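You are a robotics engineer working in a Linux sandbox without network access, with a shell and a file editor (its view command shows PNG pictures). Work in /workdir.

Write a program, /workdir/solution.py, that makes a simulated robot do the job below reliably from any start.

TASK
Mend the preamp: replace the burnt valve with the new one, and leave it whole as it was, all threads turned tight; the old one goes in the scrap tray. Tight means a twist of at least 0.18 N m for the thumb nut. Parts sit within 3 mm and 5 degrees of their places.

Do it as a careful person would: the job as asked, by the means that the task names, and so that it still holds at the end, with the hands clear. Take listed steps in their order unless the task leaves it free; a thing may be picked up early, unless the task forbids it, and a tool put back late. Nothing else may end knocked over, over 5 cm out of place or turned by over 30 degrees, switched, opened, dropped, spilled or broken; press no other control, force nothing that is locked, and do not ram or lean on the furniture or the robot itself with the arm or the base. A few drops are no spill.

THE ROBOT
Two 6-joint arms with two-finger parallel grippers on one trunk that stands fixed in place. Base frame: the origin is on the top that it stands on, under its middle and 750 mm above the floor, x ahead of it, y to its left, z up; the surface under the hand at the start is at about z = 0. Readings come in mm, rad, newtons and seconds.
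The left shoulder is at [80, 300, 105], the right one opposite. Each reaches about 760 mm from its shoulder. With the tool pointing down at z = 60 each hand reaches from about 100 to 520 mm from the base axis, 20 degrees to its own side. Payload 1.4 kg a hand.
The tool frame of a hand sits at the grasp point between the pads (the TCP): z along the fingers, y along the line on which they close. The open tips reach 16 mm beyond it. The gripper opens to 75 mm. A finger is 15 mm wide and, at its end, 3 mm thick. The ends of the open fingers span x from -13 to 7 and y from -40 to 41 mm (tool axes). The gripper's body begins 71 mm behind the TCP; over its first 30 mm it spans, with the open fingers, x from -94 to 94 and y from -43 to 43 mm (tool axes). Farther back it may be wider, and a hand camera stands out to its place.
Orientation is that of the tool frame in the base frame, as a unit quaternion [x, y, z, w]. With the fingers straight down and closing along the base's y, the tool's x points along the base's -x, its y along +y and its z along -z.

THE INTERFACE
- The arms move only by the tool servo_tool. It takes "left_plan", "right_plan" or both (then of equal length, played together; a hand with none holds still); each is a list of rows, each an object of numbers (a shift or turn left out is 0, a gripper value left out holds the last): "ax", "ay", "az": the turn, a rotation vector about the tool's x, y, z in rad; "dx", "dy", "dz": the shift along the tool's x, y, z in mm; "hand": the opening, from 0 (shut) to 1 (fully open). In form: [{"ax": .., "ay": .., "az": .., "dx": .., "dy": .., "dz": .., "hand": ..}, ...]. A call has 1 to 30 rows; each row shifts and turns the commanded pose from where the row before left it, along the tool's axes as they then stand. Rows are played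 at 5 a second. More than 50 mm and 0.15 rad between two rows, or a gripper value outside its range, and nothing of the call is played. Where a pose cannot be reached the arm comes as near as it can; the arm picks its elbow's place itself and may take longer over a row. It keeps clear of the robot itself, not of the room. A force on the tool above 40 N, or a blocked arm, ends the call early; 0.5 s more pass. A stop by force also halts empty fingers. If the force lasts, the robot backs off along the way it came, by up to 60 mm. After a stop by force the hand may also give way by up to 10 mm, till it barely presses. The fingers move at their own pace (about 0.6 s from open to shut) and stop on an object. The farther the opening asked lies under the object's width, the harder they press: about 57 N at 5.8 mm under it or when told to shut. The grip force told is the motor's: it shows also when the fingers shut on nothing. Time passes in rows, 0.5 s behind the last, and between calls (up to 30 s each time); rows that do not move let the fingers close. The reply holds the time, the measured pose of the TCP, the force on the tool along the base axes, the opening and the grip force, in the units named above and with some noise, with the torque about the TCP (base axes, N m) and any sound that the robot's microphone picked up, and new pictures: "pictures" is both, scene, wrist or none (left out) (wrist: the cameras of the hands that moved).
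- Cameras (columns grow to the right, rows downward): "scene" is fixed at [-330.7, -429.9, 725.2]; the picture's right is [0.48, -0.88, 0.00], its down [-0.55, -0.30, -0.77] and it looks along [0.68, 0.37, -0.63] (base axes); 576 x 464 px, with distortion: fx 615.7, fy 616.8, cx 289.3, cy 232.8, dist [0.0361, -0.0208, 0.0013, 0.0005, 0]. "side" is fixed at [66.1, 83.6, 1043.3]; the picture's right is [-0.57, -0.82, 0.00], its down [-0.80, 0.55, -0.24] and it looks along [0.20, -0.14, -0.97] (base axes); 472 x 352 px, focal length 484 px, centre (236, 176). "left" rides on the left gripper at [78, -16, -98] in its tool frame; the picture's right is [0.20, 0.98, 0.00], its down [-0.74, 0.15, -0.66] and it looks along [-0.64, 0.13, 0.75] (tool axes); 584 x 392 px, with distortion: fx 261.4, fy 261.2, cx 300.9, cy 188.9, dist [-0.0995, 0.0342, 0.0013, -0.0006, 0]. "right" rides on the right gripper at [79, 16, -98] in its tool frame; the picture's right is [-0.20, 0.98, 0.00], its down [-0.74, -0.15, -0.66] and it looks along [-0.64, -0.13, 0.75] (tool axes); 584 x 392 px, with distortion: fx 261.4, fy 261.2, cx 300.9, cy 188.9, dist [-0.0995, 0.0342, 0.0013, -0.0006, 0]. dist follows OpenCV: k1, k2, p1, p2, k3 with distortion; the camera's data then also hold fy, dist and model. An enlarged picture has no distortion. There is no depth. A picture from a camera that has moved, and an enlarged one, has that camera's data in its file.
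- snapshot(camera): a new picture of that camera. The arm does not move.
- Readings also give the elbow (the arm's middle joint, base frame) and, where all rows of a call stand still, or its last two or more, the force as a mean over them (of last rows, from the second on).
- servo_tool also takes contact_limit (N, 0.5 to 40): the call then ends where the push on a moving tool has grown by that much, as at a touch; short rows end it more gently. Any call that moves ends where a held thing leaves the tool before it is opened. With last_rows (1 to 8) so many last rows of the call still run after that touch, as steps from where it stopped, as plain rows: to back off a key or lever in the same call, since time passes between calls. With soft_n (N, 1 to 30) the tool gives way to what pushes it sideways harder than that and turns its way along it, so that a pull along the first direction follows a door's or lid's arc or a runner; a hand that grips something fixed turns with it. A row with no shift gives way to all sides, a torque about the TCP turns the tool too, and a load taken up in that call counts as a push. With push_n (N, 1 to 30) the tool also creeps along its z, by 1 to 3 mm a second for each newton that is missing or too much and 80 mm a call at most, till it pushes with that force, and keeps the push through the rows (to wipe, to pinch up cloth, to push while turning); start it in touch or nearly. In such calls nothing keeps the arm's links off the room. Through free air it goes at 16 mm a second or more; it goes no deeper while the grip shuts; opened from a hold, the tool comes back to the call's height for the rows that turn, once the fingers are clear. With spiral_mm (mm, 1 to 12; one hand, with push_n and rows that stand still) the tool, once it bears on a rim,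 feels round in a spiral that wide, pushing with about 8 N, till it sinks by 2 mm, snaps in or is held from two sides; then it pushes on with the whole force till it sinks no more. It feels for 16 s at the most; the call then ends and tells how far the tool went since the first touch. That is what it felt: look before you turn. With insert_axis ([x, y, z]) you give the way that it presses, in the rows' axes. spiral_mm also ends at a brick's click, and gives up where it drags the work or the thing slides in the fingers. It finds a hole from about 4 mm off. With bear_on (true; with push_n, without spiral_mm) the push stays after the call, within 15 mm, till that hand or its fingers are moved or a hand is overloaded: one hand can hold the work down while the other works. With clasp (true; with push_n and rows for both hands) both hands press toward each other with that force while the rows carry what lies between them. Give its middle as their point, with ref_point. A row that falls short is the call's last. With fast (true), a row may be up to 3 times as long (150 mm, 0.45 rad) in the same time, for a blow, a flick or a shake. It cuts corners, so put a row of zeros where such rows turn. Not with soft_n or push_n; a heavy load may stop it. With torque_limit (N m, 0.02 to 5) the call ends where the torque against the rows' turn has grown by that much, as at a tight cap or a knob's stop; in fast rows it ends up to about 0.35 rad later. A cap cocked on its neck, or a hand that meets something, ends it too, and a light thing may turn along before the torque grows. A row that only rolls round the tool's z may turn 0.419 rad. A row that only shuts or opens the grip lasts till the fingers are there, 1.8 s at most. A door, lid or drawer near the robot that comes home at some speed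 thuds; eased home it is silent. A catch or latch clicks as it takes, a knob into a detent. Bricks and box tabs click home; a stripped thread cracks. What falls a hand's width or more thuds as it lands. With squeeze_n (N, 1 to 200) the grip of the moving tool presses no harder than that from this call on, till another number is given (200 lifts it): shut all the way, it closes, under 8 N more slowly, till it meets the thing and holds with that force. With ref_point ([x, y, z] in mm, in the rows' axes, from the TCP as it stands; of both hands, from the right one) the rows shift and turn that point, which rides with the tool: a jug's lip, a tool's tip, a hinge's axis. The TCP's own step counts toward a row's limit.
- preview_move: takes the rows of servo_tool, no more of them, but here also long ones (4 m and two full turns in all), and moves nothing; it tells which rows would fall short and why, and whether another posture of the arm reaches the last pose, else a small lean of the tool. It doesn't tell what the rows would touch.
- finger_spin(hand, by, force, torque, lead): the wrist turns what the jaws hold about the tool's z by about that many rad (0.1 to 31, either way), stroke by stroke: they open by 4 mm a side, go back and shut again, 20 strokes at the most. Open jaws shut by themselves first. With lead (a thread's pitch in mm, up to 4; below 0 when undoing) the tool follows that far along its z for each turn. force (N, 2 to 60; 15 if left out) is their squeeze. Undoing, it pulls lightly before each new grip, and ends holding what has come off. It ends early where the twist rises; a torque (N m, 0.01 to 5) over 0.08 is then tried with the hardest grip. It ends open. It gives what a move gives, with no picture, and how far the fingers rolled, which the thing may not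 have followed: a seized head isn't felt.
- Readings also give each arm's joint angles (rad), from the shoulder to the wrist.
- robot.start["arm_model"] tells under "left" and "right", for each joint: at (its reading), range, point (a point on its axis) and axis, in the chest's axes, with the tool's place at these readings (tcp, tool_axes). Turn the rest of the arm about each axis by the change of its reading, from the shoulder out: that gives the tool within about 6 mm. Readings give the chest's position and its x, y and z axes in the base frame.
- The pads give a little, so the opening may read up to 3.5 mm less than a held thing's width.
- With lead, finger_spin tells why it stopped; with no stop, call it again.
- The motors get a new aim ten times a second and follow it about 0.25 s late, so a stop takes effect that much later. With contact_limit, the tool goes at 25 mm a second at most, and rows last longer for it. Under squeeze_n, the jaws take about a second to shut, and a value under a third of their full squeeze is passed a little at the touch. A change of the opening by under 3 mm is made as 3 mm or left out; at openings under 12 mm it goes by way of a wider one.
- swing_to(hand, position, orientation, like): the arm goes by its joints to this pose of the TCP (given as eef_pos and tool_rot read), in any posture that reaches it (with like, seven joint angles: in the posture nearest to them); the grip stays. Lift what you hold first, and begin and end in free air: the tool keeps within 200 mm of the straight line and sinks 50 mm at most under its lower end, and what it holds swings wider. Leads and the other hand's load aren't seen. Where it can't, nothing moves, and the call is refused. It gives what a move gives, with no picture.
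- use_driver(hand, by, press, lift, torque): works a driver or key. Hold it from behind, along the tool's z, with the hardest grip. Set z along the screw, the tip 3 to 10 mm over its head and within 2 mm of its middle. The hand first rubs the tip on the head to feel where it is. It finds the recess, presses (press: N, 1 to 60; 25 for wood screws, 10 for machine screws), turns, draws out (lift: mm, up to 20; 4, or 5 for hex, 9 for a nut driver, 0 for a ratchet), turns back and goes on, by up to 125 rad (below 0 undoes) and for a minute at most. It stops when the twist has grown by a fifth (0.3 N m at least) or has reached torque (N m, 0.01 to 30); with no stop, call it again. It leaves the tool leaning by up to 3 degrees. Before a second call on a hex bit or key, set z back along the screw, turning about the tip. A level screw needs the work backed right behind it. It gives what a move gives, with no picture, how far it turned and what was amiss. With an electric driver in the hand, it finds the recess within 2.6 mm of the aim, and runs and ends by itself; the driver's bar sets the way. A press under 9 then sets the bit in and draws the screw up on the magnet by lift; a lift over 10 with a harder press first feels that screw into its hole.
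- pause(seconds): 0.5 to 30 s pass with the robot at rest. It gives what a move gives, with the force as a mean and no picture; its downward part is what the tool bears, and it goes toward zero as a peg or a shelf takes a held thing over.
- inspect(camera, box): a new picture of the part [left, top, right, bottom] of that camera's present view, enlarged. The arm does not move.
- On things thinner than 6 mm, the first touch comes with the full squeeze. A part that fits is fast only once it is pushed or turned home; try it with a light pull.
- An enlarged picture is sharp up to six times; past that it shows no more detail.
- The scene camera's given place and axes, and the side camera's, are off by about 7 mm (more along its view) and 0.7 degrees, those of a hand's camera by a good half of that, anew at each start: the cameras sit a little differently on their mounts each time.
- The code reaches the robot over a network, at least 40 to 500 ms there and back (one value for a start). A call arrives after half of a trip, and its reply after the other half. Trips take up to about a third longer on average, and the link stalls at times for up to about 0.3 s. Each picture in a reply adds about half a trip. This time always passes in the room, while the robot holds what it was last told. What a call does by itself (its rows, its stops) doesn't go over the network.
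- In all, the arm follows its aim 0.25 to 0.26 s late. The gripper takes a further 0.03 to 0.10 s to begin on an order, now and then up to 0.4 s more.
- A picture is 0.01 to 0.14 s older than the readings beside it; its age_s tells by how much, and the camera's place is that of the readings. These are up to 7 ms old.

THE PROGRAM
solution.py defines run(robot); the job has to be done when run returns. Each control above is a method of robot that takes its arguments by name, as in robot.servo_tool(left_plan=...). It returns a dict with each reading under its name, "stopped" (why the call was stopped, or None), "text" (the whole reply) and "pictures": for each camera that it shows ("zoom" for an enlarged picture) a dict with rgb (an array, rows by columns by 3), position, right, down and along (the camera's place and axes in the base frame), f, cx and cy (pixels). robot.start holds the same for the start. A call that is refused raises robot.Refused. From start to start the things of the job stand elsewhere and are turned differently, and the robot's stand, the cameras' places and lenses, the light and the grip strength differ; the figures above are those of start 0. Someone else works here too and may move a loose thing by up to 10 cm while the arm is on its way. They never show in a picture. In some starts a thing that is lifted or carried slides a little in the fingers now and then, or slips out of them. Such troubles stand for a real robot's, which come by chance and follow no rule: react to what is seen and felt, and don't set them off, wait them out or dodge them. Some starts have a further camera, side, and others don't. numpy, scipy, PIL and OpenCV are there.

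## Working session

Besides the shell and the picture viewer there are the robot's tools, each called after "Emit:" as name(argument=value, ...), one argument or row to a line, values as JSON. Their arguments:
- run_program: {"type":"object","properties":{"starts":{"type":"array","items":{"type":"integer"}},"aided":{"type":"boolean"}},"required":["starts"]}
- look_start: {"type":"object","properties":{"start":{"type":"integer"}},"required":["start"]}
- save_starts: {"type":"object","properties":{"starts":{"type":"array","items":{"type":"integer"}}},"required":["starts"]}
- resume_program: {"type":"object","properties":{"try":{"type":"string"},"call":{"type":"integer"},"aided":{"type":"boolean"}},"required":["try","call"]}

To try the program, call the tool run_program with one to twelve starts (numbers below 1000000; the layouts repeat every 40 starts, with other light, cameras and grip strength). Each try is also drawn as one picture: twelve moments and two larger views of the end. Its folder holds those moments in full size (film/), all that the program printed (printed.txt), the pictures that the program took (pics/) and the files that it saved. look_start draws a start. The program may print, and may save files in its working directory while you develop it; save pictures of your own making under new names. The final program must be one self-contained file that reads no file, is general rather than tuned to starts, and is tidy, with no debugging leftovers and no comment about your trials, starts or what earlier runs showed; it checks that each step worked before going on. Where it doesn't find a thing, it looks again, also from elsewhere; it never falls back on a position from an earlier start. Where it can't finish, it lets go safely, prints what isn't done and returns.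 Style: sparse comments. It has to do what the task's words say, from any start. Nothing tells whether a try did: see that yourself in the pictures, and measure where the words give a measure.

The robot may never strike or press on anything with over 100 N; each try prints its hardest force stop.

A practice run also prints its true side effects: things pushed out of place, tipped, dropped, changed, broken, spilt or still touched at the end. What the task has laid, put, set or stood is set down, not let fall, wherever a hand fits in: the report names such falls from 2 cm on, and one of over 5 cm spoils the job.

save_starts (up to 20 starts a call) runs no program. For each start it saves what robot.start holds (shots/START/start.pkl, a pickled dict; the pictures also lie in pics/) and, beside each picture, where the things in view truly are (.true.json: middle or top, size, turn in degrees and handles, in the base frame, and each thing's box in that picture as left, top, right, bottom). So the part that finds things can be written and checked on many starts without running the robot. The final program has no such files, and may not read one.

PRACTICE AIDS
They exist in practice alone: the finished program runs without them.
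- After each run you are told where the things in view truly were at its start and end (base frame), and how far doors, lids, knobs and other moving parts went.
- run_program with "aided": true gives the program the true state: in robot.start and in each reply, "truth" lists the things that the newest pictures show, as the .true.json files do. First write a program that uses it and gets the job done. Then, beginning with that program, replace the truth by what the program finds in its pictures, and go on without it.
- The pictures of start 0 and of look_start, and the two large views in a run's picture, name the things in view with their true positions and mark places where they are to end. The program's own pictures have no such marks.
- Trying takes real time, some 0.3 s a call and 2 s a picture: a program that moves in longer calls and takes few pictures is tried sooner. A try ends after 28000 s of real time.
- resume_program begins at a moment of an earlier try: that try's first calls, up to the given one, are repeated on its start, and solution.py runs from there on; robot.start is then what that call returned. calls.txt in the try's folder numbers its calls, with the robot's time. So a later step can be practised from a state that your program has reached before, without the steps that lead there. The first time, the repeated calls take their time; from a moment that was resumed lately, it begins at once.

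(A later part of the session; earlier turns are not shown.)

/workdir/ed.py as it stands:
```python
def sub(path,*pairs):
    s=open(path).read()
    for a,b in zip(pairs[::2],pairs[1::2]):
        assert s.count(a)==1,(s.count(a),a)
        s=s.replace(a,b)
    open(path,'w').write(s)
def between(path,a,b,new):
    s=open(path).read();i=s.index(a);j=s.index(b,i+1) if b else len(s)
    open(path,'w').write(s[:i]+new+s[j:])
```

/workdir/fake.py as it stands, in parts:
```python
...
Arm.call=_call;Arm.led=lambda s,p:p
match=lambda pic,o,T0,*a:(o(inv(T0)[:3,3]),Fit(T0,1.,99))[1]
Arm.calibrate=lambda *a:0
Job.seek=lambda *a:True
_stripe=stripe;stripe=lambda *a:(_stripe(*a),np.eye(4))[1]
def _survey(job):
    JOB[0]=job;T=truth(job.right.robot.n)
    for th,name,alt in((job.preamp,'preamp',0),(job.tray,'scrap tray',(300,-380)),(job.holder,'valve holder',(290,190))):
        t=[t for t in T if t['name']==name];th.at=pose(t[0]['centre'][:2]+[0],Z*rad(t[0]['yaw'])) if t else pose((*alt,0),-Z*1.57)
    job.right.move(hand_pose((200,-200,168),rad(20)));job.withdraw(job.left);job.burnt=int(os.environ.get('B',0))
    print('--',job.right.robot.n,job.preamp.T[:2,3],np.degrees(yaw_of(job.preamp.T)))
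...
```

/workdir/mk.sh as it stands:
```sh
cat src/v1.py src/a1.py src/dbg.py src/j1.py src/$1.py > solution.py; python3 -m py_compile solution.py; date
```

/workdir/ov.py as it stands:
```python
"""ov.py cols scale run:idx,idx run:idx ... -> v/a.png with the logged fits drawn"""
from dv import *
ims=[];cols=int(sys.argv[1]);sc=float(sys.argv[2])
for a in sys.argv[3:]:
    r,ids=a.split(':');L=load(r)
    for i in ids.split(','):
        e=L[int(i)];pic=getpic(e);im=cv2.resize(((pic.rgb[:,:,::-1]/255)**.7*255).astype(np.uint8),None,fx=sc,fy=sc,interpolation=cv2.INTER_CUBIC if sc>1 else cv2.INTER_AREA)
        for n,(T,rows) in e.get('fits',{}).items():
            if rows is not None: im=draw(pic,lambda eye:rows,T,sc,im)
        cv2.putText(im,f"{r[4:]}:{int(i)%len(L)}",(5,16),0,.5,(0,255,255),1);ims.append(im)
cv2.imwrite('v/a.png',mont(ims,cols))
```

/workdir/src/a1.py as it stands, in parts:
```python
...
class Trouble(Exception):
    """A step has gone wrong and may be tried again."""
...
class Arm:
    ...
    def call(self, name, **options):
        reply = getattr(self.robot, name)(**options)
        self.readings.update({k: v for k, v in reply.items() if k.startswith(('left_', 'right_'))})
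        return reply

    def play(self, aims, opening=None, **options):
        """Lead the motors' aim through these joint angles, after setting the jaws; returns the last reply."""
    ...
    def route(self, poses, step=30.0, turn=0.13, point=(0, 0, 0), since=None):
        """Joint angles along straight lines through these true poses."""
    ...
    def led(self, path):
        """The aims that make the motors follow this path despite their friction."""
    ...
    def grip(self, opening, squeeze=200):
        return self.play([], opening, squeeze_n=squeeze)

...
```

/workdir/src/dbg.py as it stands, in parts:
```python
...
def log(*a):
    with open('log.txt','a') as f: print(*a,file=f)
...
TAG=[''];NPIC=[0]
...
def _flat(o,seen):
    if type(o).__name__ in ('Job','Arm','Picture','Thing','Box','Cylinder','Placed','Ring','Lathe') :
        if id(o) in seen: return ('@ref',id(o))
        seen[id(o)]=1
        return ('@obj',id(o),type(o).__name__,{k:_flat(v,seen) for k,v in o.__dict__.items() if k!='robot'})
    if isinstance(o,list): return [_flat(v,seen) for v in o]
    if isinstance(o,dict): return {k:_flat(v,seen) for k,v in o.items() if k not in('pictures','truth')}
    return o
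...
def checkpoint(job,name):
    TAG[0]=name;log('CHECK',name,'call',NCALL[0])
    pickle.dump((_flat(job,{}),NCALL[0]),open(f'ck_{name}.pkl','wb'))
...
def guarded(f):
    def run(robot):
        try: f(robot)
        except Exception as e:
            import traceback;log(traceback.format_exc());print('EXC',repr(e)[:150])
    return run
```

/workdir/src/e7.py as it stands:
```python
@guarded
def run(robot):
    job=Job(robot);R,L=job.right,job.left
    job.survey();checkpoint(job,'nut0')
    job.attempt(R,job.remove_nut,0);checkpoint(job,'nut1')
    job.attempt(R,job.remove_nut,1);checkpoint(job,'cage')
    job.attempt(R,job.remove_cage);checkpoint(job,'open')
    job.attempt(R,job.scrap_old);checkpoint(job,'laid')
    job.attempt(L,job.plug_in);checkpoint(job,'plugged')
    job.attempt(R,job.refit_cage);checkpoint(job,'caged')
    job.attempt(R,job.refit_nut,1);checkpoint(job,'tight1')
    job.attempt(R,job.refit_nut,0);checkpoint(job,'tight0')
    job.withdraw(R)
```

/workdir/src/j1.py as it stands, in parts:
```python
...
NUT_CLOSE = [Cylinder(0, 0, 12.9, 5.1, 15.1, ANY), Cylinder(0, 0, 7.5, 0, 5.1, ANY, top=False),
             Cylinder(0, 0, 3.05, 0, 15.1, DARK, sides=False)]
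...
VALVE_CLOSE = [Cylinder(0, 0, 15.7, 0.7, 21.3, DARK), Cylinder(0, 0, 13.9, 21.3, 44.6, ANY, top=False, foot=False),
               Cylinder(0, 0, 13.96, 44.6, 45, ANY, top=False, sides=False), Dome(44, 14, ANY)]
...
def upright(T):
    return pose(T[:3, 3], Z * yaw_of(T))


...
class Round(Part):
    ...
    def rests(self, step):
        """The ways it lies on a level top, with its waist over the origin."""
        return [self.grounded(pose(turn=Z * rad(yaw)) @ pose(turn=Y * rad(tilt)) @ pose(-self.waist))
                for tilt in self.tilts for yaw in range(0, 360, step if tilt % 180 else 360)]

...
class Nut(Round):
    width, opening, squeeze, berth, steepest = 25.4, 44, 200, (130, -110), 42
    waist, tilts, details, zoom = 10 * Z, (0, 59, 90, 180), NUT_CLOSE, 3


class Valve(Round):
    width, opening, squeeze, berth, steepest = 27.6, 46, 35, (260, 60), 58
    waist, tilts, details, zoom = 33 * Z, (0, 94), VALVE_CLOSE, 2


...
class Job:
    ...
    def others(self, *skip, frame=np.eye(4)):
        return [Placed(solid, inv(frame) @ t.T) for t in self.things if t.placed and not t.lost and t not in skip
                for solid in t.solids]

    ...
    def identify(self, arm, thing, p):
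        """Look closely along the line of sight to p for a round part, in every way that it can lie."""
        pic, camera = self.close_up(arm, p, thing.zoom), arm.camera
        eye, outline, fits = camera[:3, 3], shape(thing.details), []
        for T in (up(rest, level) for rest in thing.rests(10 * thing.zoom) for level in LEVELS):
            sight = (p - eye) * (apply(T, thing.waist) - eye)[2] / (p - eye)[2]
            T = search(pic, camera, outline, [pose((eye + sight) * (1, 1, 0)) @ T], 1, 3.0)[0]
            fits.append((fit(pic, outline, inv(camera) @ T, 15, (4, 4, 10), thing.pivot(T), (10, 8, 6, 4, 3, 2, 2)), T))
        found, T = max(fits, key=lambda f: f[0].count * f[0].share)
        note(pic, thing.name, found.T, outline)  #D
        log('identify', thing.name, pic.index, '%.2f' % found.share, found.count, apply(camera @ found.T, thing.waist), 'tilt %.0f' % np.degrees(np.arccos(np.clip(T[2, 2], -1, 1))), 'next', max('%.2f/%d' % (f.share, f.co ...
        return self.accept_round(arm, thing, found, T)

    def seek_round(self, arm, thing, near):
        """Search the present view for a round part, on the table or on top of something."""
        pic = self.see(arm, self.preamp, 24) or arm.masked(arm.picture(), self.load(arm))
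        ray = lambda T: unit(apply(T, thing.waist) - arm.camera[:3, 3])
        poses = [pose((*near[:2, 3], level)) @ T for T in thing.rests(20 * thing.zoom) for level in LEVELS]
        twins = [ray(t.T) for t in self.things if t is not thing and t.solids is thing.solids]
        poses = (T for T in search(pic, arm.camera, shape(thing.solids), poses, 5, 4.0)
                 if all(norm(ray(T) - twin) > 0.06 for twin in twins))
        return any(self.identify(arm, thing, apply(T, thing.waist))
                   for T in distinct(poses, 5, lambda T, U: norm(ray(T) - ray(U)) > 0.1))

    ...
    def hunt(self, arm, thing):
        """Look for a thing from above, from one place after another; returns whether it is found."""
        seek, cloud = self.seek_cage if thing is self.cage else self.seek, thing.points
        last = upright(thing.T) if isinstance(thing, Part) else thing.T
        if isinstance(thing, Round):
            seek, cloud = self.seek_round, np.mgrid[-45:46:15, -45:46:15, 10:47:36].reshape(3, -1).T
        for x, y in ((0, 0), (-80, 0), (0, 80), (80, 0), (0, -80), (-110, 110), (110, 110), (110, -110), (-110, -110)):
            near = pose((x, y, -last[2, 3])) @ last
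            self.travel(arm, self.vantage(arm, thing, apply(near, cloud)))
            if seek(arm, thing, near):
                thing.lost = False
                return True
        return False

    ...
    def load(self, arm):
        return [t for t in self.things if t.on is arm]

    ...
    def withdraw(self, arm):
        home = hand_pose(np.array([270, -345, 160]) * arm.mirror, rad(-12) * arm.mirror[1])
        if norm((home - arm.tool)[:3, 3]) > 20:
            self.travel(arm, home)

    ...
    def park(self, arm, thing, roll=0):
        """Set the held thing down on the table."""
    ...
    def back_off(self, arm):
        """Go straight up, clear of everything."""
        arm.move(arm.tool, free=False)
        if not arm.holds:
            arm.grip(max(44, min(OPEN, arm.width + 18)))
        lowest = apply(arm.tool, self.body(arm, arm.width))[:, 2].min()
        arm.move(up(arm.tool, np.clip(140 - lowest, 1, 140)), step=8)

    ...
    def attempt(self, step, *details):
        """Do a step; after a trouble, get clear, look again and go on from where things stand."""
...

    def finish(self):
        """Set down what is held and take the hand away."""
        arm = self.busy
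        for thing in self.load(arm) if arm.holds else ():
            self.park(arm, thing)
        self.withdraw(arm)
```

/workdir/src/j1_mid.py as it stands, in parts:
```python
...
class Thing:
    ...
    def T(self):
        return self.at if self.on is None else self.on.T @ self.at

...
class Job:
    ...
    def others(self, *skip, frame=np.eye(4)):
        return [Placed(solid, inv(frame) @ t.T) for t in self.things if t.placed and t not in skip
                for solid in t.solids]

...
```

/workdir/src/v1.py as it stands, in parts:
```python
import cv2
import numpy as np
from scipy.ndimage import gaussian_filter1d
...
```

```bash
cd /workdir && cat > edit2.py <<'E'
from ed import *
J='src/j1.py'
sub(J,"if t.placed and not t.lost and t not in skip\n                for solid in t.solids]","if t.placed and t not in skip\n                for solid in t.solids]",
"        last = upright(thing.T) if isinstance(thing, Part) else thing.T\n","        last = upright(thing.T)\n",
"waist, tilts, details, zoom = 10 * Z, (0, 59, 90, 180), NUT_CLOSE, 3","waist, tilts, details, zoom, spacing = 10 * Z, (0, 59, 90, 180), NUT_CLOSE, 3, 30",
"waist, tilts, details, zoom = 33 * Z, (0, 94), VALVE_CLOSE, 2","waist, tilts, details, zoom, spacing = 33 * Z, (0, 94), VALVE_CLOSE, 2, 15",
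"thing.rests(10 * thing.zoom)","thing.rests(thing.spacing)","thing.rests(20 * thing.zoom)","thing.rests(2 * thing.spacing)")
between(J,"    def finish(self):",None,'''    def let_go(self):
        """Set down what is held and take the hand away, as far as that can be done."""
        arm = self.busy
        with suppress(Trouble):
            self.back_off(arm)
        with suppress(Trouble):
            for thing in self.load(arm) if arm.holds else ():
                self.park(arm, thing)
        with suppress(Trouble):
            self.withdraw(arm)


def run(robot):
    job = Job(robot)
    steps = [('finding the preamp, the new valve and the tray', job.survey),
             ('taking off the first nut', job.remove_nut, 0),
             ('taking off the second nut', job.remove_nut, 1),
             ('lifting off the cage', job.remove_cage),
             ('putting the burnt valve in the tray', job.scrap_old),
             ('plugging in the new valve', job.plug_in),
             ('putting the cage back', job.refit_cage),
             ('tightening the second nut', job.refit_nut, 1),
             ('tightening the first nut', job.refit_nut, 0),
             ('taking the hands away', job.withdraw, job.right)]
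    for k, (_, *step) in enumerate(steps):
        checkpoint(job, ('start', 'nut0', 'nut1', 'cage', 'open', 'laid', 'plugged', 'caged', 'tight1', 'tight0')[k])  #D
        try:
            job.attempt(*step)
        except (Stuck, robot.Refused) as why:
            print(f'Stopped, because {why}. Not done: ' + '; '.join(what for what, *_ in steps[k:-1]) + '.')
            job.let_go()
            return
    print('The preamp is mended.')
''')
sub('src/v1.py',"import cv2\n","from contextlib import suppress\n\nimport cv2\n")
sub('src/dbg.py',"('Job','Arm','Picture','Thing','Box','Cylinder','Placed','Ring','Lathe')","('Job','Arm','Picture','Thing','Part','Nut','Valve','Box','Cylinder','Placed','Dome')")
open('src/e7.py','w').write("run=guarded(run)\n")
sub('fake.py',"match=lambda pic,o,T0,*a:","match=lambda pic,o,T0,*a,**k:","Job.seek=lambda *a:True","Job.seek=Job.seek_round=lambda *a:True",
"job.withdraw(job.left);","")
E
python3 edit2.py && sh mk.sh e7 && SHOW=choose,TROUBLE,range python3 fake.py 0 5 30 32 2>&1 | cut -c1-200 | tr '\n' ';' | sed 's/--/\n--/g'
```

```text
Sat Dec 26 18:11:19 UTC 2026

-- 0 [ 273. -148.] -84.0;range [-58.67 141.33] 9.555108130239145e-06;range [-38.74 161.26] 1.1789669126568457e-05;choose 0 [0. 0. 0.];choose 0 [0. 0.];choose 2 [0. 0. 0.];choose 0 [0. 0. 0.];choose 7 [0.];range [-38.74 161.26] 1.1088970466327778e-05;range [-38.74 161.26] 1.1088970379550584e-05;TROUBLE Trouble('a nut is tight but not down on the cage');range [-38.74 161.26] 1.1088970611014128e-05;TROUBLE Trouble('a nut is tight but not down on the cage');range [-38.74 161.26] 1.108897043654915e-05;TROUBLE Trouble('a nut is tight but not down on the cage');range [-38.74 161.26] 1.1088970440474373e-05;TROUBLE Trouble('a nut is tight but not down on the cage');range [-38.74 161.26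] 1.1088970215321818e-05;TROUBLE Trouble('a nut is tight but not down on the cage');range [-38.74 161.26] 1.1088970398947002e-05;TROUBLE Trouble('a nut is tight but not down on the cage');range [-38.74 161.26] 1.1088970341765099e-05;choose 0 [0.];range [-58.67 141.33] 8.954160904241722e-06;range [-58.67 141.33] 8.954160868246588e-06;TROUBLE Trouble('a nut is tight but not down on the cage');range [-58.67 141.33] 8.954160927620933e-06;TROUBLE Trouble('a nut is tight but not down on the cage');range [-58.67 141.33] 8.954160994621781e-06;TROUBLE Trouble('a nut is tight but not down on the cage');range [-58.67 141.33] 8.954160888824533e-06;TROUBLE Trouble('a nut is tight but not down on the cage');range [-58.67 141.33] 8.95416078722856e-06;TROUBLE Trouble('a nut is tight but not down on the cage');range [-58.67 141.33] 8.954160976822139e-06;TROUBLE Trouble('a nut is tight but not down on the cage');range [-58.67 141.33] 8.954160888962874e-06;The preamp is mended.;cpu 21 s, robot 559 s;
-- 5 [ 227. -157.] -87.0;range [-54.07 145.93] 9.51095428488401e-06;range [-33.57 166.43] 7.421009109278622e-06;choose 0 [0. 0. 0.];choose 0 [0. 0.];choose 2 [0. 0. 0.];choose 0 [0. 0. 0.];choose 0 [0.];range [-33.57 166.43] 6.305075166854481e-06;range [-33.57 166.43] 6.30507515052305e-06;TROUBLE Trouble('a nut is tight but not down on the cage');range [-33.57 166.43] 6.305075087975865e-06;TROUBLE Trouble('a nut is tight but not down on the cage');range [-33.57 166.43] 6.30507526924921e-06;TROUBLE Trouble('a nut is tight but not down on the cage');range [-33.57 166.43] 6.305075162136182e-06;TROUBLE Trouble('a nut is tight but not down on the cage');range [-33.57 166.43] 6.305075177412242e-06;TROUBLE Trouble('a nut is tight but not down on the cage');range [-33.57 166.43] 6.305075269032978e-06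;TROUBLE Trouble('a nut is tight but not down on the cage');range [-33.57 166.43] 6.305075255436056e-06;choose 0 [0.];range [-64.07 135.93] 9.168862414951662e-06;range [-64.07 135.93] 9.168862402551186e-06;TROUBLE Trouble('a nut is tight but not down on the cage');range [-64.07 135.93] 9.168862643098734e-06;TROUBLE Trouble('a nut is tight but not down on the cage');range [-64.07 135.93] 9.168862499931823e-06;TROUBLE Trouble('a nut is tight but not down on the cage');range [-64.07 135.93] 9.168862506294651e-06;TROUBLE Trouble('a nut is tight but not down on the cage');range [-64.07 135.93] 9.16886242995263e-06;TROUBLE Trouble('a nut is tight but not down on the cage');range [-64.07 135.93] 9.168862648019896e-06;TROUBLE Trouble('a nut is tight but not down on the cage');range [-64.07 135.93] 9.168862523899287e-06;The preamp is mended.;cpu 21 s, robot 556 s;
-- 30 [ 289. -138.] -102.0;range [-57.8 142.2] 8.795805847881054e-06;range [-43.79 156.21] 0.6463899625025541;choose 0 [0. 0. 0.];choose 0 [0. 0.];choose 2 [0. 0. 0.];choose 0 [0. 0. 0.];choose 0 [0.];range [-43.79 156.21] 1.022756896145687e-05;range [-43.79 156.21] 1.022756886313737e-05;TROUBLE Trouble('a nut is tight but not down on the cage');range [-43.79 156.21] 1.0227568776026383e-05;TROUBLE Trouble('a nut is tight but not down on the cage');range [-43.79 156.21] 1.022756876417245e-05;TROUBLE Trouble('a nut is tight but not down on the cage');range [-43.79 156.21] 1.0227568909461875e-05;TROUBLE Trouble('a nut is tight but not down on the cage');range [-43.79 156.21] 1.0227568925166083e-05;TROUBLE Trouble('a nut is tight but not down on the cage');range [-43.79 156.21] 1.0227568740102987e-05;TROUBLE Trouble('a nut is tight but not down on the cage');range [-43.79 156.21] 1.0227568778257852e-05;choose 0 [0.];range [-57.8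 142.2] 7.708731979392314e-06;range [-57.8 142.2] 7.708732042050387e-06;TROUBLE Trouble('a nut is tight but not down on the cage');range [-57.8 142.2] 7.708731856549799e-06;TROUBLE Trouble('a nut is tight but not down on the cage');range [-57.8 142.2] 7.708731823170282e-06;TROUBLE Trouble('a nut is tight but not down on the cage');range [-57.8 142.2] 7.708732084393056e-06;TROUBLE Trouble('a nut is tight but not down on the cage');range [-57.8 142.2] 7.708731897740804e-06;TROUBLE Trouble('a nut is tight but not down on the cage');range [-57.8 142.2] 7.70873195297858e-06;TROUBLE Trouble('a nut is tight but not down on the cage');range [-57.8 142.2] 7.708732159603036e-06;The preamp is mended.;cpu 21 s, robot 555 s;
-- 32 [ 303. -150.] -94.0;range [-61.91 138.09] 6.61329070030897e-06;range [-44.94 155.06] 1.2560012514859227e-05;choose 0 [0. 0. 0.];choose 0 [0. 0.];choose 2 [0. 0. 0.];choose 0 [0. 0. 0.];choose 0 [0.];range [-44.94 155.06] 1.2407040965164793e-05;range [-44.94 155.06] 1.2407041215448231e-05;TROUBLE Trouble('a nut is tight but not down on the cage');range [-44.94 155.06] 1.2407041120737994e-05;TROUBLE Trouble('a nut is tight but not down on the cage');range [-44.94 155.06] 1.2407041254602187e-05;TROUBLE Trouble('a nut is tight but not down on the cage');range [-44.94 155.06] 1.2407041242074316e-05;TROUBLE Trouble('a nut is tight but not down on the cage');range [-44.94 155.06] 1.2407040981383724e-05;TROUBLE Trouble('a nut is tight but not down on the cage');range [-44.94 155.06] 1.2407041102421867e-05;TROUBLE Trouble('a nut is tight but not down on the cage');range [-44.94 155.06] 1.2407040989252824e-05;choose 0 [0.];range [-61.91 138.09] 5.1472398718033116e-06;range [-61.91 138.09] 5.147239761357957e-06;TROUBLE Trouble('a nut is tight but not down on the cage');range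 [-61.91 138.09] 5.147239786810783e-06;TROUBLE Trouble('a nut is tight but not down on the cage');range [-61.91 138.09] 5.147239980073636e-06;TROUBLE Trouble('a nut is tight but not down on the cage');range [-61.91 138.09] 5.147240037920004e-06;TROUBLE Trouble('a nut is tight but not down on the cage');range [-61.91 138.09] 5.147240060826658e-06;TROUBLE Trouble('a nut is tight but not down on the cage');range [-61.91 138.09] 5.147240082146646e-06;TROUBLE Trouble('a nut is tight but not down on the cage');range [-61.91 138.09] 5.147239892556629e-06;The preamp is mended.;cpu 21 s, robot 557 s;
```

```bash
cd /workdir && cat > src/e9.py <<'E'
PLAN=[];RNG=[None]
_travel=Job.travel
def _dtravel(self,arm,goal,opening=None):
    load=self.load(arm)
    if not(load and arm.holds and TAG[0] in PLAN): return _travel(self,arm,goal,opening)
    PLAN.remove(TAG[0])
    def part(*poses,**o):
        path=arm.route(poses,10);k=int(len(path)*RNG[0].uniform(0.1,1))+1
        arm.play(arm.led(path[:k][::-1][::3][::-1]))
    arm.move=part
    try: _travel(self,arm,goal,opening)
    finally: del arm.move
    p=load[0].T[:3,3].round();arm.grip(min(75,arm.width+12));arm.holds=0;arm.call('pause',seconds=1.5)
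    print('DROP',TAG[0],load[0].name,p);log('DROP',TAG[0],load[0].name,p)
    raise Trouble('let go on purpose')
Job.travel=_dtravel
_run=run
@guarded
def run(robot):
    rng=RNG[0]=np.random.default_rng(int(robot.start['right_eef_pos'][0]*1000+robot.start['left_eef_pos'][2]*77))
    PLAN[:]=[str(rng.choice(['nut0','nut1'])),str(rng.choice(['open','laid'])),str(rng.choice(['caged','tight1']))]
    log('PLAN',PLAN)
    _run(robot)
E
sh mk.sh e9; cat sm.py; cat sg.sh
```

```text
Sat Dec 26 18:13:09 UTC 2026
import sys,glob,re
for d in sorted(glob.glob('runs/%s_*'%sys.argv[1])):
    t=open(d+'/log.txt').read().split('\n');ph='start';out=[];feel=[];ex=[]
    for l in t:
        if l.startswith('CHECK'):ph=l.split()[1]
        elif l.startswith(('TROUBLE','SLIP','poor')):ex.append(ph+':'+l[:70].replace('TROUBLE ',''))
        elif 'heard: ' in l and 'snap' not in l:ex.append(ph+':'+re.search(r"heard: [^']*",l).group(0))
        elif l.startswith('feel'):feel.append(('|' if l.split()[1]=='0' else '')+l.split()[1])
        elif l.startswith('pull'):out.append('pull%.1f'%float(l.split()[1]))
        elif l.startswith('cage ends'):out.append('ends'+re.sub(r'\s+',' ',l[9:]))
        elif l.startswith('tighten'):v=l[9:-1].split();out.append('T%d:%s'%(len(v)-1,v[-1]))
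        elif l.startswith('push'):out.append('push'+l.split()[1])
    print(d[9:],'feel',' '.join(feel),' '.join(out))
    for e in ex[:int(sys.argv[2]) if len(sys.argv)>2 else 8]:print('     ',e)
# sg.sh run fromCheck toCheck [width]
awk -v a="CHECK $2" -v b="CHECK $3" '$0~a{f=1} $0~b{f=0} f' runs/$1/log.txt | grep -v -E '^(  File|    |Traceback|<run_path>|$)' | sed -E "s/\['stops so far: [0-9]+'\]//; s/ rt [0-9]+//; s/ lag \[[^]]*\]//; s/ off \[.*//; s/  +/ /g" | cut -c1-${4:-150}
```

Emit:
run_program(
  starts=[104,105,110,112],
  aided=true,
)

```text
start 104: the program ran to its end; ended at 1142 s after 522 calls; force stops 0; side effects: none; picture: runs/019_start104/film.png
truly, at the start (base frame, mm): preamp middle [247.0, -145.0, 64.0], turned -97.0 degrees; valve cage middle [252.0, -106.0, 75.0], turned -97.0 degrees; valve middle [255.0, -80.0, 73.0], turned -97.0 degrees; valve middle [287.0, 193.0, 42.0], turned -62.0 degrees; thumb nut middle [259.0, -45.0, 121.0], turned -97.0 degrees; thumb nut middle [244.0, -166.0, 121.0], turned -97.0 degrees; burnt valve middle [248.0, -131.0, 73.0], turned -97.0 degrees; scrap tray inside top [310.0, -376.0, 4.0], turned -92.0 degrees; green plug middle [452.0, 309.0, 7.0], turned -90.0 degrees; red lead middle [334.0, 329.0, 4.0]; green plug middle [452.0, 349.0, 7.0], turned -90.0 degrees; blue lead middle [334.0, 389.0, 4.0]; scrap tray middle [310.0, -376.0, 15.0], turned -92.0 degrees; valve holder middle [287.0, 193.0, 10.0], turned -62.0 degrees; red plug middle [242.0, 309.0, 7.0], turned -90.0 degrees; red plug middle [242.0, 349.0, 7.0], turned -90.0 degrees
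truly, at the end (base frame, mm): preamp middle [247.0, -145.0, 64.0], turned -97.0 degrees; valve cage middle [172.0, 61.0, 39.0], turned -134.0 degrees; valve middle [255.0, -80.0, 73.0], turned -97.0 degrees; valve middle [145.0, 123.0, 16.0], turned -109.0 degrees; thumb nut middle [131.0, -73.0, 8.0], turned -146.0 degrees; thumb nut middle [113.0, -117.0, 8.0], turned -125.0 degrees; burnt valve middle [314.0, -375.0, 19.0], turned 72.0 degrees; scrap tray inside top [310.0, -376.0, 4.0], turned -92.0 degrees; red plug middle [242.0, 349.0, 7.0], turned -90.0 degrees; red plug middle [242.0, 310.0, 7.0], turned -91.0 degrees; blue plug middle [242.0, 369.0, 7.0], turned -90.0 degrees; scrap tray middle [310.0, -376.0, 15.0], turned -92.0 degrees; blue plug middle [242.0, 409.0, 7.0], turned -90.0 degrees; red lead middle [334.0, 328.0, 4.0]; yellow plug middle [242.0, 429.0, 7.0], turned -90.0 degrees; blue lead middle [334.0, 389.0, 4.0]
DROP nut0 thumb nut [ 102. -120.   32.]
DROP laid new valve [293. 184.  65.]
Stopped, because the hand cannot get at the new valve. Not done: plugging in the new valve; putting the cage back; tightening the second nut; tightening the first nut.

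start 105: the program ran to its end; ended at 754 s after 325 calls; force stops 0; side effects: none; picture: runs/019_start105/film.png
truly, at the start (base frame, mm): preamp middle [273.0, -152.0, 64.0], turned -97.0 degrees; valve cage middle [278.0, -112.0, 75.0], turned -97.0 degrees; valve middle [281.0, -87.0, 73.0], turned -97.0 degrees; valve middle [315.0, 187.0, 42.0], turned -95.0 degrees; thumb nut middle [286.0, -52.0, 121.0], turned -97.0 degrees; thumb nut middle [271.0, -173.0, 121.0], turned -97.0 degrees; burnt valve middle [275.0, -138.0, 73.0], turned -97.0 degrees; scrap tray inside top [272.0, -375.0, 4.0], turned -92.0 degrees; green plug middle [452.0, 309.0, 7.0], turned -90.0 degrees; red lead middle [334.0, 329.0, 4.0]; green plug middle [452.0, 349.0, 7.0], turned -90.0 degrees; blue lead middle [334.0, 389.0, 4.0]; valve holder middle [315.0, 187.0, 10.0], turned -95.0 degrees; red plug middle [242.0, 309.0, 7.0], turned -90.0 degrees; green lead middle [545.0, 329.0, 4.0]; scrap tray middle [272.0, -375.0, 15.0], turned -92.0 degrees
truly, at the end (base frame, mm): preamp middle [273.0, -152.0, 64.0], turned -97.0 degrees; valve cage middle [186.0, 129.0, 39.0], turned -105.0 degrees; valve middle [281.0, -87.0, 73.0], turned -97.0 degrees; valve middle [96.0, 22.0, 15.0], turned 29.0 degrees; thumb nut middle [152.0, -55.0, 8.0], turned -150.0 degrees; thumb nut middle [142.0, -106.0, 8.0], turned 74.0 degrees; burnt valve middle [281.0, -377.0, 19.0], turned -76.0 degrees; scrap tray inside top [272.0, -375.0, 4.0], turned -92.0 degrees; red plug middle [242.0, 349.0, 7.0], turned -90.0 degrees; blue plug middle [242.0, 369.0, 7.0], turned -90.0 degrees; red plug middle [242.0, 309.0, 7.0], turned -90.0 degrees; scrap tray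 middle [272.0, -375.0, 15.0], turned -92.0 degrees; red lead middle [334.0, 329.0, 4.0]; blue plug middle [242.0, 409.0, 7.0], turned -90.0 degrees; blue lead middle [334.0, 389.0, 4.0]; yellow plug middle [242.0, 429.0, 7.0], turned -90.0 degrees
DROP nut0 thumb nut [ 128. -107.  143.]
DROP laid new valve [295. 155.  95.]
Stopped, because the hand cannot get at the new valve. Not done: plugging in the new valve; putting the cage back; tightening the second nut; tightening the first nut.

start 110: the program ran to its end; ended at 846 s after 345 calls; force stops 0; side effects: none; picture: runs/019_start110/film.png
truly, at the start (base frame, mm): preamp middle [289.0, -138.0, 64.0], turned -102.0 degrees; valve cage middle [298.0, -99.0, 75.0], turned -102.0 degrees; valve middle [303.0, -74.0, 73.0], turned -102.0 degrees; valve middle [283.0, 193.0, 42.0], turned -64.0 degrees; thumb nut middle [310.0, -39.0, 121.0], turned -102.0 degrees; thumb nut middle [285.0, -159.0, 121.0], turned -102.0 degrees; burnt valve middle [292.0, -125.0, 73.0], turned -102.0 degrees; scrap tray inside top [316.0, -365.0, 4.0], turned -92.0 degrees; green plug middle [452.0, 309.0, 7.0], turned -90.0 degrees; red lead middle [334.0, 329.0, 4.0]; green plug middle [452.0, 349.0, 7.0], turned -90.0 degrees; scrap tray middle [316.0, -365.0, 15.0], turned -92.0 degrees; blue lead middle [334.0, 389.0, 4.0]; red plug middle [242.0, 309.0, 7.0], turned -90.0 degrees; valve holder middle [283.0, 193.0, 10.0], turned -64.0 degrees; green lead middle [545.0, 329.0, 4.0]
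truly, at the end (base frame, mm): preamp middle [289.0, -138.0, 64.0], turned -102.0 degrees; valve cage middle [153.0, 61.0, 39.0], turned -106.0 degrees; valve middle [303.0, -74.0, 73.0], turned -102.0 degrees; valve middle [304.0, 29.0, 15.0], turned -168.0 degrees; thumb nut middle [123.0, -103.0, 8.0], turned -135.0 degrees; burnt valve middle [323.0, -375.0, 19.0], turned -81.0 degrees; scrap tray inside top [316.0, -365.0, 4.0], turned -92.0 degrees; red plug middle [242.0, 349.0, 7.0], turned -90.0 degrees; blue plug middle [242.0, 369.0, 7.0], turned -90.0 degrees; red plug middle [242.0, 309.0, 7.0], turned -90.0 degrees; blue plug middle [242.0, 409.0, 7.0], turned -90.0 degrees; scrap tray middle [316.0, -365.0, 15.0], turned -92.0 degrees; yellow plug middle [242.0, 429.0, 7.0], turned -90.0 degrees; red lead middle [334.0, 329.0, 4.0]; blue lead middle [334.0, 389.0, 4.0]; yellow plug middle [242.0, 469.0, 7.0], turned -90.0 degrees
DROP nut0 thumb nut [ 135. -106.  103.]
DROP laid new valve [293. 151.  93.]
Stopped, because the hand cannot get at the new valve. Not done: plugging in the new valve; putting the cage back; tightening the second nut; tightening the first nut.

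start 112: the program ran to its end; ended at 1293 s after 641 calls; force stops 0; side effects: valve burnt was dropped, not set down; picture: runs/019_start112/film.png
truly, at the start (base frame, mm): preamp middle [303.0, -150.0, 64.0], turned -94.0 degrees; valve cage middle [306.0, -110.0, 75.0], turned -94.0 degrees; valve middle [308.0, -84.0, 73.0], turned -94.0 degrees; valve middle [273.0, 217.0, 42.0], turned -91.0 degrees; thumb nut middle [311.0, -49.0, 121.0], turned -94.0 degrees; thumb nut middle [302.0, -171.0, 121.0], turned -94.0 degrees; burnt valve middle [304.0, -136.0, 73.0], turned -94.0 degrees; scrap tray inside top [304.0, -375.0, 4.0], turned -90.0 degrees; green plug middle [452.0, 309.0, 7.0], turned -90.0 degrees; red lead middle [334.0, 329.0, 4.0]; green plug middle [452.0, 349.0, 7.0], turned -90.0 degrees; blue lead middle [334.0, 389.0, 4.0]; scrap tray middle [304.0, -375.0, 15.0], turned -90.0 degrees; valve holder middle [273.0, 217.0, 10.0], turned -91.0 degrees; red plug middle [242.0, 309.0, 7.0], turned -90.0 degrees; red plug middle [242.0, 349.0, 7.0], turned -90.0 degrees
truly, at the end (base frame, mm): preamp middle [303.0, -150.0, 64.0], turned -94.0 degrees; valve cage middle [307.0, -109.0, 75.0], turned -94.0 degrees; valve middle [308.0, -84.0, 73.0], turned -94.0 degrees; valve middle [304.0, -136.0, 73.0], turned -95.0 degrees; thumb nut middle [311.0, -49.0, 121.0], turned -78.0 degrees; thumb nut middle [171.0, -164.0, 8.0], turned -70.0 degrees; burnt valve middle [327.0, -392.0, 19.0], turned -90.0 degrees; scrap tray inside top [303.0, -375.0, 4.0], turned -90.0 degrees; red plug middle [242.0, 349.0, 7.0], turned -90.0 degrees; blue plug middle [242.0, 369.0, 7.0], turned -90.0 degrees; red plug middle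 [242.0, 309.0, 7.0], turned -90.0 degrees; scrap tray middle [303.0, -375.0, 15.0], turned -90.0 degrees; blue plug middle [242.0, 409.0, 7.0], turned -90.0 degrees; red lead middle [334.0, 329.0, 4.0]; yellow plug middle [242.0, 429.0, 7.0], turned -90.0 degrees; blue lead middle [334.0, 389.0, 4.0]
DROP nut1 thumb nut [297. -46. 143.]
DROP open valve [ 283. -380.   94.]
DROP tight1 thumb nut [ 268. -152.  127.]
Stopped, because the hand cannot get at the thumb nut. Not done: tightening the first nut.
```

```bash
cd /workdir && cat > hl.sh <<'E'
# hl.sh run fromCheck toCheck : high-level lines only
awk -v a="CHECK $2" -v b="CHECK $3" '$0~a{f=1} $0~b{f=0} f' runs/$1/log.txt | grep -E "^(${5:-DROP|SLIP|TROUBLE|identify|seek|choose|spot|  TRUTH|stripe|in hand|see (valve |new|thumb|cage)|poor|Trace})" | sed -E "s/ off \[.*//; s/ tool in it.*//; s/  +/ /g; s/\('(preamp|valve cage|scrap tray|valve holder)'[^)]*\),? ?//g; s/\.0\b//g" | cut -c1-${4:-150}
E
for s in 104 105 110; do echo == $s; sh hl.sh 019_start$s laid plugged 170 | head -32; done; echo; sh hl.sh 019_start112 tight1 tight0 170 | head -40
```

```text
== 104
see valve holder left 39 0.84 97 [298.12 196.9 -0. ] -61.72
stripe 6.1 off axis 21 0.6
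choose 2 [0. 0. 0.]
see valve holder left 41 0.81 74 [298.01 195.96 0. ] -61.37
see valve holder left 42 0.81 91 [298.51 195.09 -0. ] -62.21
in hand new valve 43 10 0.89 42 [ 0.2 0.12 44.14] axis [-28.34 0.23]
in hand new valve 44 10 0.98 46 [ 0.38 0.32 44.01] axis [-28.15 0.08]
DROP laid new valve [293. 184. 65.]
TROUBLE Trouble('let go on purpose')
SLIP new valve [292.16 183.82 64.52]
 TRUTH [('valve', [255, -80, 73], -97, 0), ('valve', [334, 298, 19], 125, 102), ('thumb nut', [131, -73, 8], -146, 0), ('thumb nut', [113, -117, 8], -125, 0), ('burnt val
identify new valve 46 0.55 75 [326.78 313.41 37.8 ] tilt 94 next 0.54/64
identify new valve 47 0.42 61 [277.18 222.39 24.65] tilt 94 next 0.39/56
identify new valve 48 0.39 51 [268.83 170.67 54.5 ] tilt 94 next 0.39/50
identify new valve 49 0.54 74 [325.68 312.2 38.93] tilt 94 next 0.50/65
identify new valve 50 0.52 50 [501.43 87.07 69.12] tilt 94 next 0.74/17
identify new valve 52 0.47 68 [289.71 167.11 21.7 ] tilt 94 next 0.44/64
identify new valve 53 0.35 39 [214.23 153.56 135.58] tilt 94 next 0.29/36
identify new valve 54 0.32 36 [234. 226.24 117.29] tilt 94 next 0.44/7
identify new valve 55 0.45 65 [235.59 282.24 56.22] tilt 94 next 0.41/53
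identify new valve 56 0.38 56 [240.37 114.97 15.45] tilt 94 next 0.28/22
identify new valve 58 0.68 87 [342.96 294. 16.16] tilt 94 next 0.49/69
choose 2 [0.]
see new valve left 59 0.66 48 [346.06 326.46 18.1 ] 77.86
see new valve left 60 0.58 42 [346.06 326.46 18.1 ] 77.86
in hand new valve 61 64 0.70 45 [-10.14 0.14 33.35] axis [-56.59 0.06]
spot new valve [120. 135.] -10.005735042190064 gap 32.67813715050738
in hand new valve 62 11 0.58 38 [-10.3 -0.08 32.62] axis [-56.89 0.51]
see new valve left 63 0.38 14 [123.87 134.36 17.28] -10.15
identify new valve 65 0.67 96 [168.94 134.42 13.12] tilt 94 next 0.46/58
 TRUTH [('valve', [255, -80, 73], -97, 0), ('valve', [145, 133, 15], -109, 93), ('thumb nut', [131, -73, 8], -146, 0), ('thumb nut', [113, -117, 8], -125, 0), ('burnt val
choose 8 [4.3]
== 105
see valve holder left 39 0.97 113 [313.77 188.01 -0. ] -94.52
stripe 7.9 off axis -10 -0.1
choose 2 [0. 0. 0.]
see valve holder left 41 0.79 69 [313.27 186.27 0. ] -93.95
see valve holder left 42 0.86 95 [313.72 186.22 -0. ] -94.30
in hand new valve 43 10 0.81 38 [ 0.76 0.45 44.61] axis [-27.57 0.43]
in hand new valve 44 10 0.94 44 [ 0.53 0.53 44.01] axis [-28.89 0.32]
DROP laid new valve [295. 155. 95.]
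TROUBLE Trouble('let go on purpose')
SLIP new valve [294.91 154.06 96.38]
 TRUTH [('valve', [281, -87, 73], -97, 0), ('valve', [309, 120, 15], -122, 93), ('thumb nut', [152, -55, 8], -150, 0), ('thumb nut', [142, -106, 8], 74, 0), ('burnt valve
identify new valve 46 0.74 107 [315.03 118.8 12.2 ] tilt 94 next 0.48/60
choose 2 [4.]
see new valve left 47 0.64 47 [281.43 128.99 17.72] 162.85
see new valve left 48 0.64 46 [281.22 128.67 17.52] 164.60
in hand new valve 49 64 0.77 49 [-3.97 0.2 35.34] axis [-53.24 -0.66]
spot new valve [90. 75.] -52.402019175200714 gap 28.249036449977464
in hand new valve 50 10 0.81 52 [-4.09 0.2 35.23] axis [-53.36 -0.54]
see new valve left 51 0.43 24 [82.45 73.76 20.14] -55.70
identify new valve 53 0.54 27 [ 209.72 -131.8 126.59] tilt 94 next 0.53/25
identify new valve 54 0.46 65 [210.9 -68.02 11.94] tilt 94 next 0.50/11
identify new valve 55 0.82 102 [98.6 8.92 12.85] tilt 94 next 0.48/58
 TRUTH [('valve', [281, -87, 73], -97, 0), ('valve', [96, 22, 15], 29, 95), ('thumb nut', [152, -55, 8], -150, 0), ('thumb nut', [142, -106, 8], 74, 0), ('burnt valve', [
choose 6 [18.3]
TROUBLE Trouble('the hand cannot get at the new valve')
 TRUTH [('valve', [281, -87, 73], -97, 0), ('valve', [96, 22, 15], 29, 95), ('thumb nut', [152, -55, 8], -150, 0), ('thumb nut', [142, -106, 8], 74, 0), ('burnt valve', [
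identify new valve 57 0.51 72 [205.11 -54.09 18.23] tilt 94 next 0.50/64
identify new valve 58 0.30 23 [ 222.03 -135.7 113.6 ] tilt 94 next 0.42/5
identify new valve 59 0.81 116 [99.36 9.83 9.58] tilt 94 next 0.55/71
choose 6 [18.6]
TROUBLE Trouble('the hand cannot get at the new valve')
 TRUTH [('valve', [281, -87, 73], -97, 0), ('valve', [96, 22, 15], 29, 95), ('thumb nut', [152, -55, 8], -150, 0), ('thumb nut', [142, -106, 8], 74, 0), ('burnt valve', [
== 110
see valve holder left 39 0.79 92 [303.4 191.07 0. ] -64.90
stripe 6.5 off axis 18 -0.1
choose 2 [0. 0. 0.]
see valve holder left 41 0.75 64 [305.17 189.13 -0. ] -64.47
see valve holder left 42 0.77 83 [307.06 187.32 0. ] -65.47
in hand new valve 43 10 0.90 43 [ 1.05 0.23 45.19] axis [-27.83 0.29]
in hand new valve 44 10 0.98 46 [ 1.31 0.73 44.8 ] axis [-27.74 -0.17]
DROP laid new valve [293. 151. 93.]
TROUBLE Trouble('let go on purpose')
SLIP new valve [293.75 150.67 93.57]
 TRUTH [('valve', [303, -74, 73], -102, 0), ('valve', [304, 29, 15], -168, 93), ('thumb nut', [151, -56, 8], -156, 0), ('thumb nut', [123, -103, 8], -135, 0), ('burnt val
identify new valve 46 0.55 76 [ 619.43 -215.96 23.37] tilt 94 next 0.56/75
identify new valve 47 0.29 27 [482.58 -59.02 126.36] tilt 94 next 0.30/7
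identify new valve 48 0.39 49 [185.51 116.33 11.6 ] tilt 94 next 0.30/28
identify new valve 49 0.59 40 [340.24 -85.75 49.45] tilt 94 next 0.65/20
identify new valve 50 0.58 33 [309.7 51.17 48.13] tilt 94 next 0.56/33
identify new valve 52 0.52 74 [329.67 -16.32 9.85] tilt 94 next 0.41/58
identify new valve 53 0.59 75 [317.76 35.87 31.43] tilt 94 next 0.57/74
identify new valve 54 0.54 80 [279.37 28.06 115.62] tilt 94 next 0.47/41
identify new valve 55 0.40 57 [275.54 225.18 127.31] tilt 94 next 0.44/43
identify new valve 56 0.54 14 [-223.87 -252.06 4. ] tilt 94 next 0.78/7
identify new valve 58 0.36 50 [268.47 203.74 24.59] tilt 94 next 0.35/50
identify new valve 59 0.42 62 [181.03 134.93 52.03] tilt 94 next 0.40/58
identify new valve 60 0.57 35 [576.56 -26.15 25.1 ] tilt 94 next 0.57/25
identify new valve 61 0.52 76 [201.72 180.43 114.17] tilt 94 next 0.38/55
identify new valve 62 0.36 48 [277.68 180.56 42.65] tilt 94 next 0.32/39
identify new valve 64 0.55 71 [314.26 36.74 31.06] tilt 94 next 0.53/68
identify new valve 65 0.44 61 [506.47 10.44 56.32] tilt 94 next 0.44/58
identify new valve 66 0.56 76 [ 374.74 -250.76 1.99] tilt 94 next 0.53/42
identify new valve 67 0.57 77 [318.66 23.59 1.98] tilt 94 next 0.56/72
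identify new valve 68 0.52 66 [ 321.57 -112.58 24.17] tilt 94 next 0.48/70
identify new valve 70 0.56 82 [ 322.48 -276.95 44.49] tilt 94 next 0.50/66

choose 0 [0.]
see thumb nut right 127 0.86 56 [ 135.52 -106.86 1.7 ] 69.21
see thumb nut right 128 0.75 48 [ 134.66 -107.34 1.58] 69.21
in hand thumb nut 129 10 0.97 38 [-0.05 -0.36 18.8 ] axis [ 0.33 -0.06]
DROP tight1 thumb nut [ 268. -152. 127.]
TROUBLE Trouble('let go on purpose')
SLIP thumb nut [ 269.04 -151.72 127.99]
 TRUTH [('valve', [308, -84, 73], -94, 0), ('valve', [304, -136, 73], -95, 0), ('thumb nut', [311, -49, 121], -78, 0), ('thumb nut', [255, -151, 44], -91, 0), ('burnt val
identify thumb nut 131 1.00 75 [ 266.55 -152.97 50.66] tilt 0 next 0.68/51
choose 12 [22.]
choose 56 [0.]
see thumb nut right 132 0.74 35 [ 267.52 -148.41 39.48] -0.00
see thumb nut right 133 0.86 25 [ 266.91 -148.61 39.67] -0.00
in hand thumb nut 134 11 0.29 12 [-2.71 1.69 18.9 ] axis [19.58 -0.32]
spot thumb nut [ 135. -105.] 68.99791991795372 gap 38.60850870905035
TROUBLE Trouble('a thing slipped out of the fingers')
SLIP thumb nut [ 172.42 -114.94 123.35]
 TRUTH [('valve', [308, -84, 73], -94, 0), ('valve', [304, -136, 73], -95, 0), ('thumb nut', [311, -49, 121], -78, 0), ('thumb nut', [168, -53, 8], 165, 180), ('burnt val
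identify thumb nut 136 0.89 91 [180.12 -56.43 11.37] tilt 180 next 0.84/64
choose 0 [0.]
see thumb nut right 137 0.98 56 [177.24 -49. 17.58] -179.98
see thumb nut right 138 0.95 55 [178.06 -48.8 17.22] -179.98
in hand thumb nut 139 10 0.97 38 [ 4.9 -1.85 -2.71] axis [36.43 0.36]
spot thumb nut [ 180. -135.] 114.01185191092468 gap 34.653785736586286
TROUBLE Trouble('a thing slipped out of the fingers')
SLIP thumb nut [ 179.4 -106.8 78.89]
 TRUTH [('valve', [308, -84, 73], -94, 0), ('valve', [304, -136, 73], -95, 0), ('thumb nut', [311, -49, 121], -78, 0), ('thumb nut', [178, -136, 8], -149, 180), ('burnt v
identify thumb nut 141 0.84 85 [ 189.47 -137.92 12.5 ] tilt 180 next 0.80/60
choose 0 [0.]
see thumb nut right 142 0.97 56 [ 187.72 -132.88 16.87] -179.99
see thumb nut right 143 0.90 52 [ 188.63 -132.83 16.14] -179.99
in hand thumb nut 144 10 0.92 36 [ 5.43 -0.9 -2.28] axis [36.76 -0.12]
spot thumb nut [ 180. -135.] 114.01185191092468 gap 34.34856684857414
in hand thumb nut 145 10 0.95 37 [ 4.89 -0.81 -2.07] axis [36.88 0.04]
see thumb nut right 146 0.71 30 [ 170. -137.51 20.65] -106.70
identify thumb nut 148 0.98 88 [ 175.1 -150.54 15.5 ] tilt 90 next 0.41/37
 TRUTH [('valve', [308, -84, 73], -94, 0), ('valve', [304, -136, 73], -95, 0), ('thumb nut', [311, -49, 121], -78, 0), ('thumb nut', [163, -147, 13], -157, 90), ('burnt v
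choose 4 [0.]
see thumb nut right 149 0.91 53 [ 171.02 -138.68 13.59] -67.08
see thumb nut right 150 0.97 57 [ 170.72 -137.92 14.21] -67.03
```

```bash
cd /workdir && sh hl.sh 019_start112 tight1 tight0 130 | sed -n '31,75p' | sed -E "s/TRUTH.*121\], -78, 0\), (\('thumb nut[^)]*\)).*/TRUTH \1/"; grep TRUTH runs/019_start112/log.txt | tail -1 | grep -o "('thumb nut[^)]*)"; python3 ov.py 4 0.8 019_start104:46,49,58,65 019_start110:50,53,64,67 019_start105:46,55,59,50
```

```text
see thumb nut right 143 0.90 52 [ 188.63 -132.83 16.14] -179.99
in hand thumb nut 144 10 0.92 36 [ 5.43 -0.9 -2.28] axis [36.76 -0.12]
spot thumb nut [ 180. -135.] 114.01185191092468 gap 34.34856684857414
in hand thumb nut 145 10 0.95 37 [ 4.89 -0.81 -2.07] axis [36.88 0.04]
see thumb nut right 146 0.71 30 [ 170. -137.51 20.65] -106.70
identify thumb nut 148 0.98 88 [ 175.1 -150.54 15.5 ] tilt 90 next 0.41/37
 TRUTH [('valve', [308, -84, 73], -94, 0), ('valve', [304, -136, 73], -95, 0), ('thumb nut', [311, -49, 121], -78, 0), ('thumb nut
choose 4 [0.]
see thumb nut right 149 0.91 53 [ 171.02 -138.68 13.59] -67.08
see thumb nut right 150 0.97 57 [ 170.72 -137.92 14.21] -67.03
in hand thumb nut 151 10 0.97 31 [-9.29 -0.32 9.84] axis [-57.29 -0.27]
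spot thumb nut [135. -90.] 100.37900623512829 gap 35.495832756032
TROUBLE Trouble('a thing slipped out of the fingers')
SLIP thumb nut [ 165.01 -132.71 105.99]
 TRUTH [('valve', [308, -84, 73], -94, 0), ('valve', [304, -136, 73], -95, 0), ('thumb nut', [311, -49, 121], -78, 0), ('thumb nut
identify thumb nut 153 0.76 74 [395.06 4.8 -1.06] tilt 90 next 0.65/46
choose 2 [2.1]
see thumb nut right 154 0.24 14 [398.72 -4.51 -1.06] 111.51
TROUBLE Trouble('the thumb nut is not where it was')
 TRUTH [('valve', [308, -84, 73], -94, 0), ('valve', [304, -136, 73], -95, 0), ('thumb nut', [311, -49, 121], -78, 0), ('thumb nut
identify thumb nut 156 0.63 58 [341.82 127.47 126.26] tilt 59 next 0.61/53
choose 0 [0.]
see thumb nut right 157 0.05 3 [350.36 126.76 121.11] 175.21
TROUBLE Trouble('the thumb nut is not where it was')
 TRUTH [('valve', [308, -84, 73], -94, 0), ('valve', [304, -136, 73], -95, 0), ('thumb nut', [311, -49, 121], -78, 0), ('thumb nut
poor 0.00 0
identify thumb nut 160 0.60 55 [267.22 167.37 50.85] tilt 59 next 0.55/52
identify thumb nut 161 0.49 27 [301.44 110.44 119.83] tilt 180 next 0.48/26
identify thumb nut 162 0.62 56 [325.83 163.61 52.03] tilt 59 next 0.51/49
identify thumb nut 163 0.62 37 [320.66 142.89 121.51] tilt 59 next 0.64/28
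identify thumb nut 164 0.51 49 [382.27 450.3 2.73] tilt 180 next 0.55/41
poor 0.00 0
identify thumb nut 167 0.49 43 [324.35 74.02 125.86] tilt 90 next 0.49/37
identify thumb nut 168 0.59 54 [ 25.78 507.37 47.85] tilt 90 next 0.51/37
identify thumb nut 169 0.49 45 [298.52 85.78 121.38] tilt 59 next 0.47/44
identify thumb nut 170 0.52 47 [256.19 306.68 10.96] tilt 59 next 0.71/34
identify thumb nut 171 0.51 48 [317.13 55.97 135.64] tilt 59 next 0.50/44
poor 0.00 0
identify thumb nut 174 0.59 57 [282.72 177.49 125.08] tilt 59 next 0.64/49
identify thumb nut 175 0.58 56 [490.28 287.14 112.03] tilt 180 next 0.54/51
identify thumb nut 176 0.68 62 [279.41 186.13 127.78] tilt 90 next 0.60/46
choose 0 [0.]
see thumb nut right 177 0.35 23 [289.41 186.06 127.78] 179.59
TROUBLE Trouble('the thumb nut is not where it was')
 TRUTH [('valve', [308, -84, 73], -94, 0), ('valve', [304, -136, 73], -95, 0), ('thumb nut', [311, -49, 121], -78, 0), ('thumb nut
('thumb nut', [311.0, -49.0, 121.0], -78.0, 0)
('thumb nut', [171.0, -164.0, 8.0], -70.0, 180)
```

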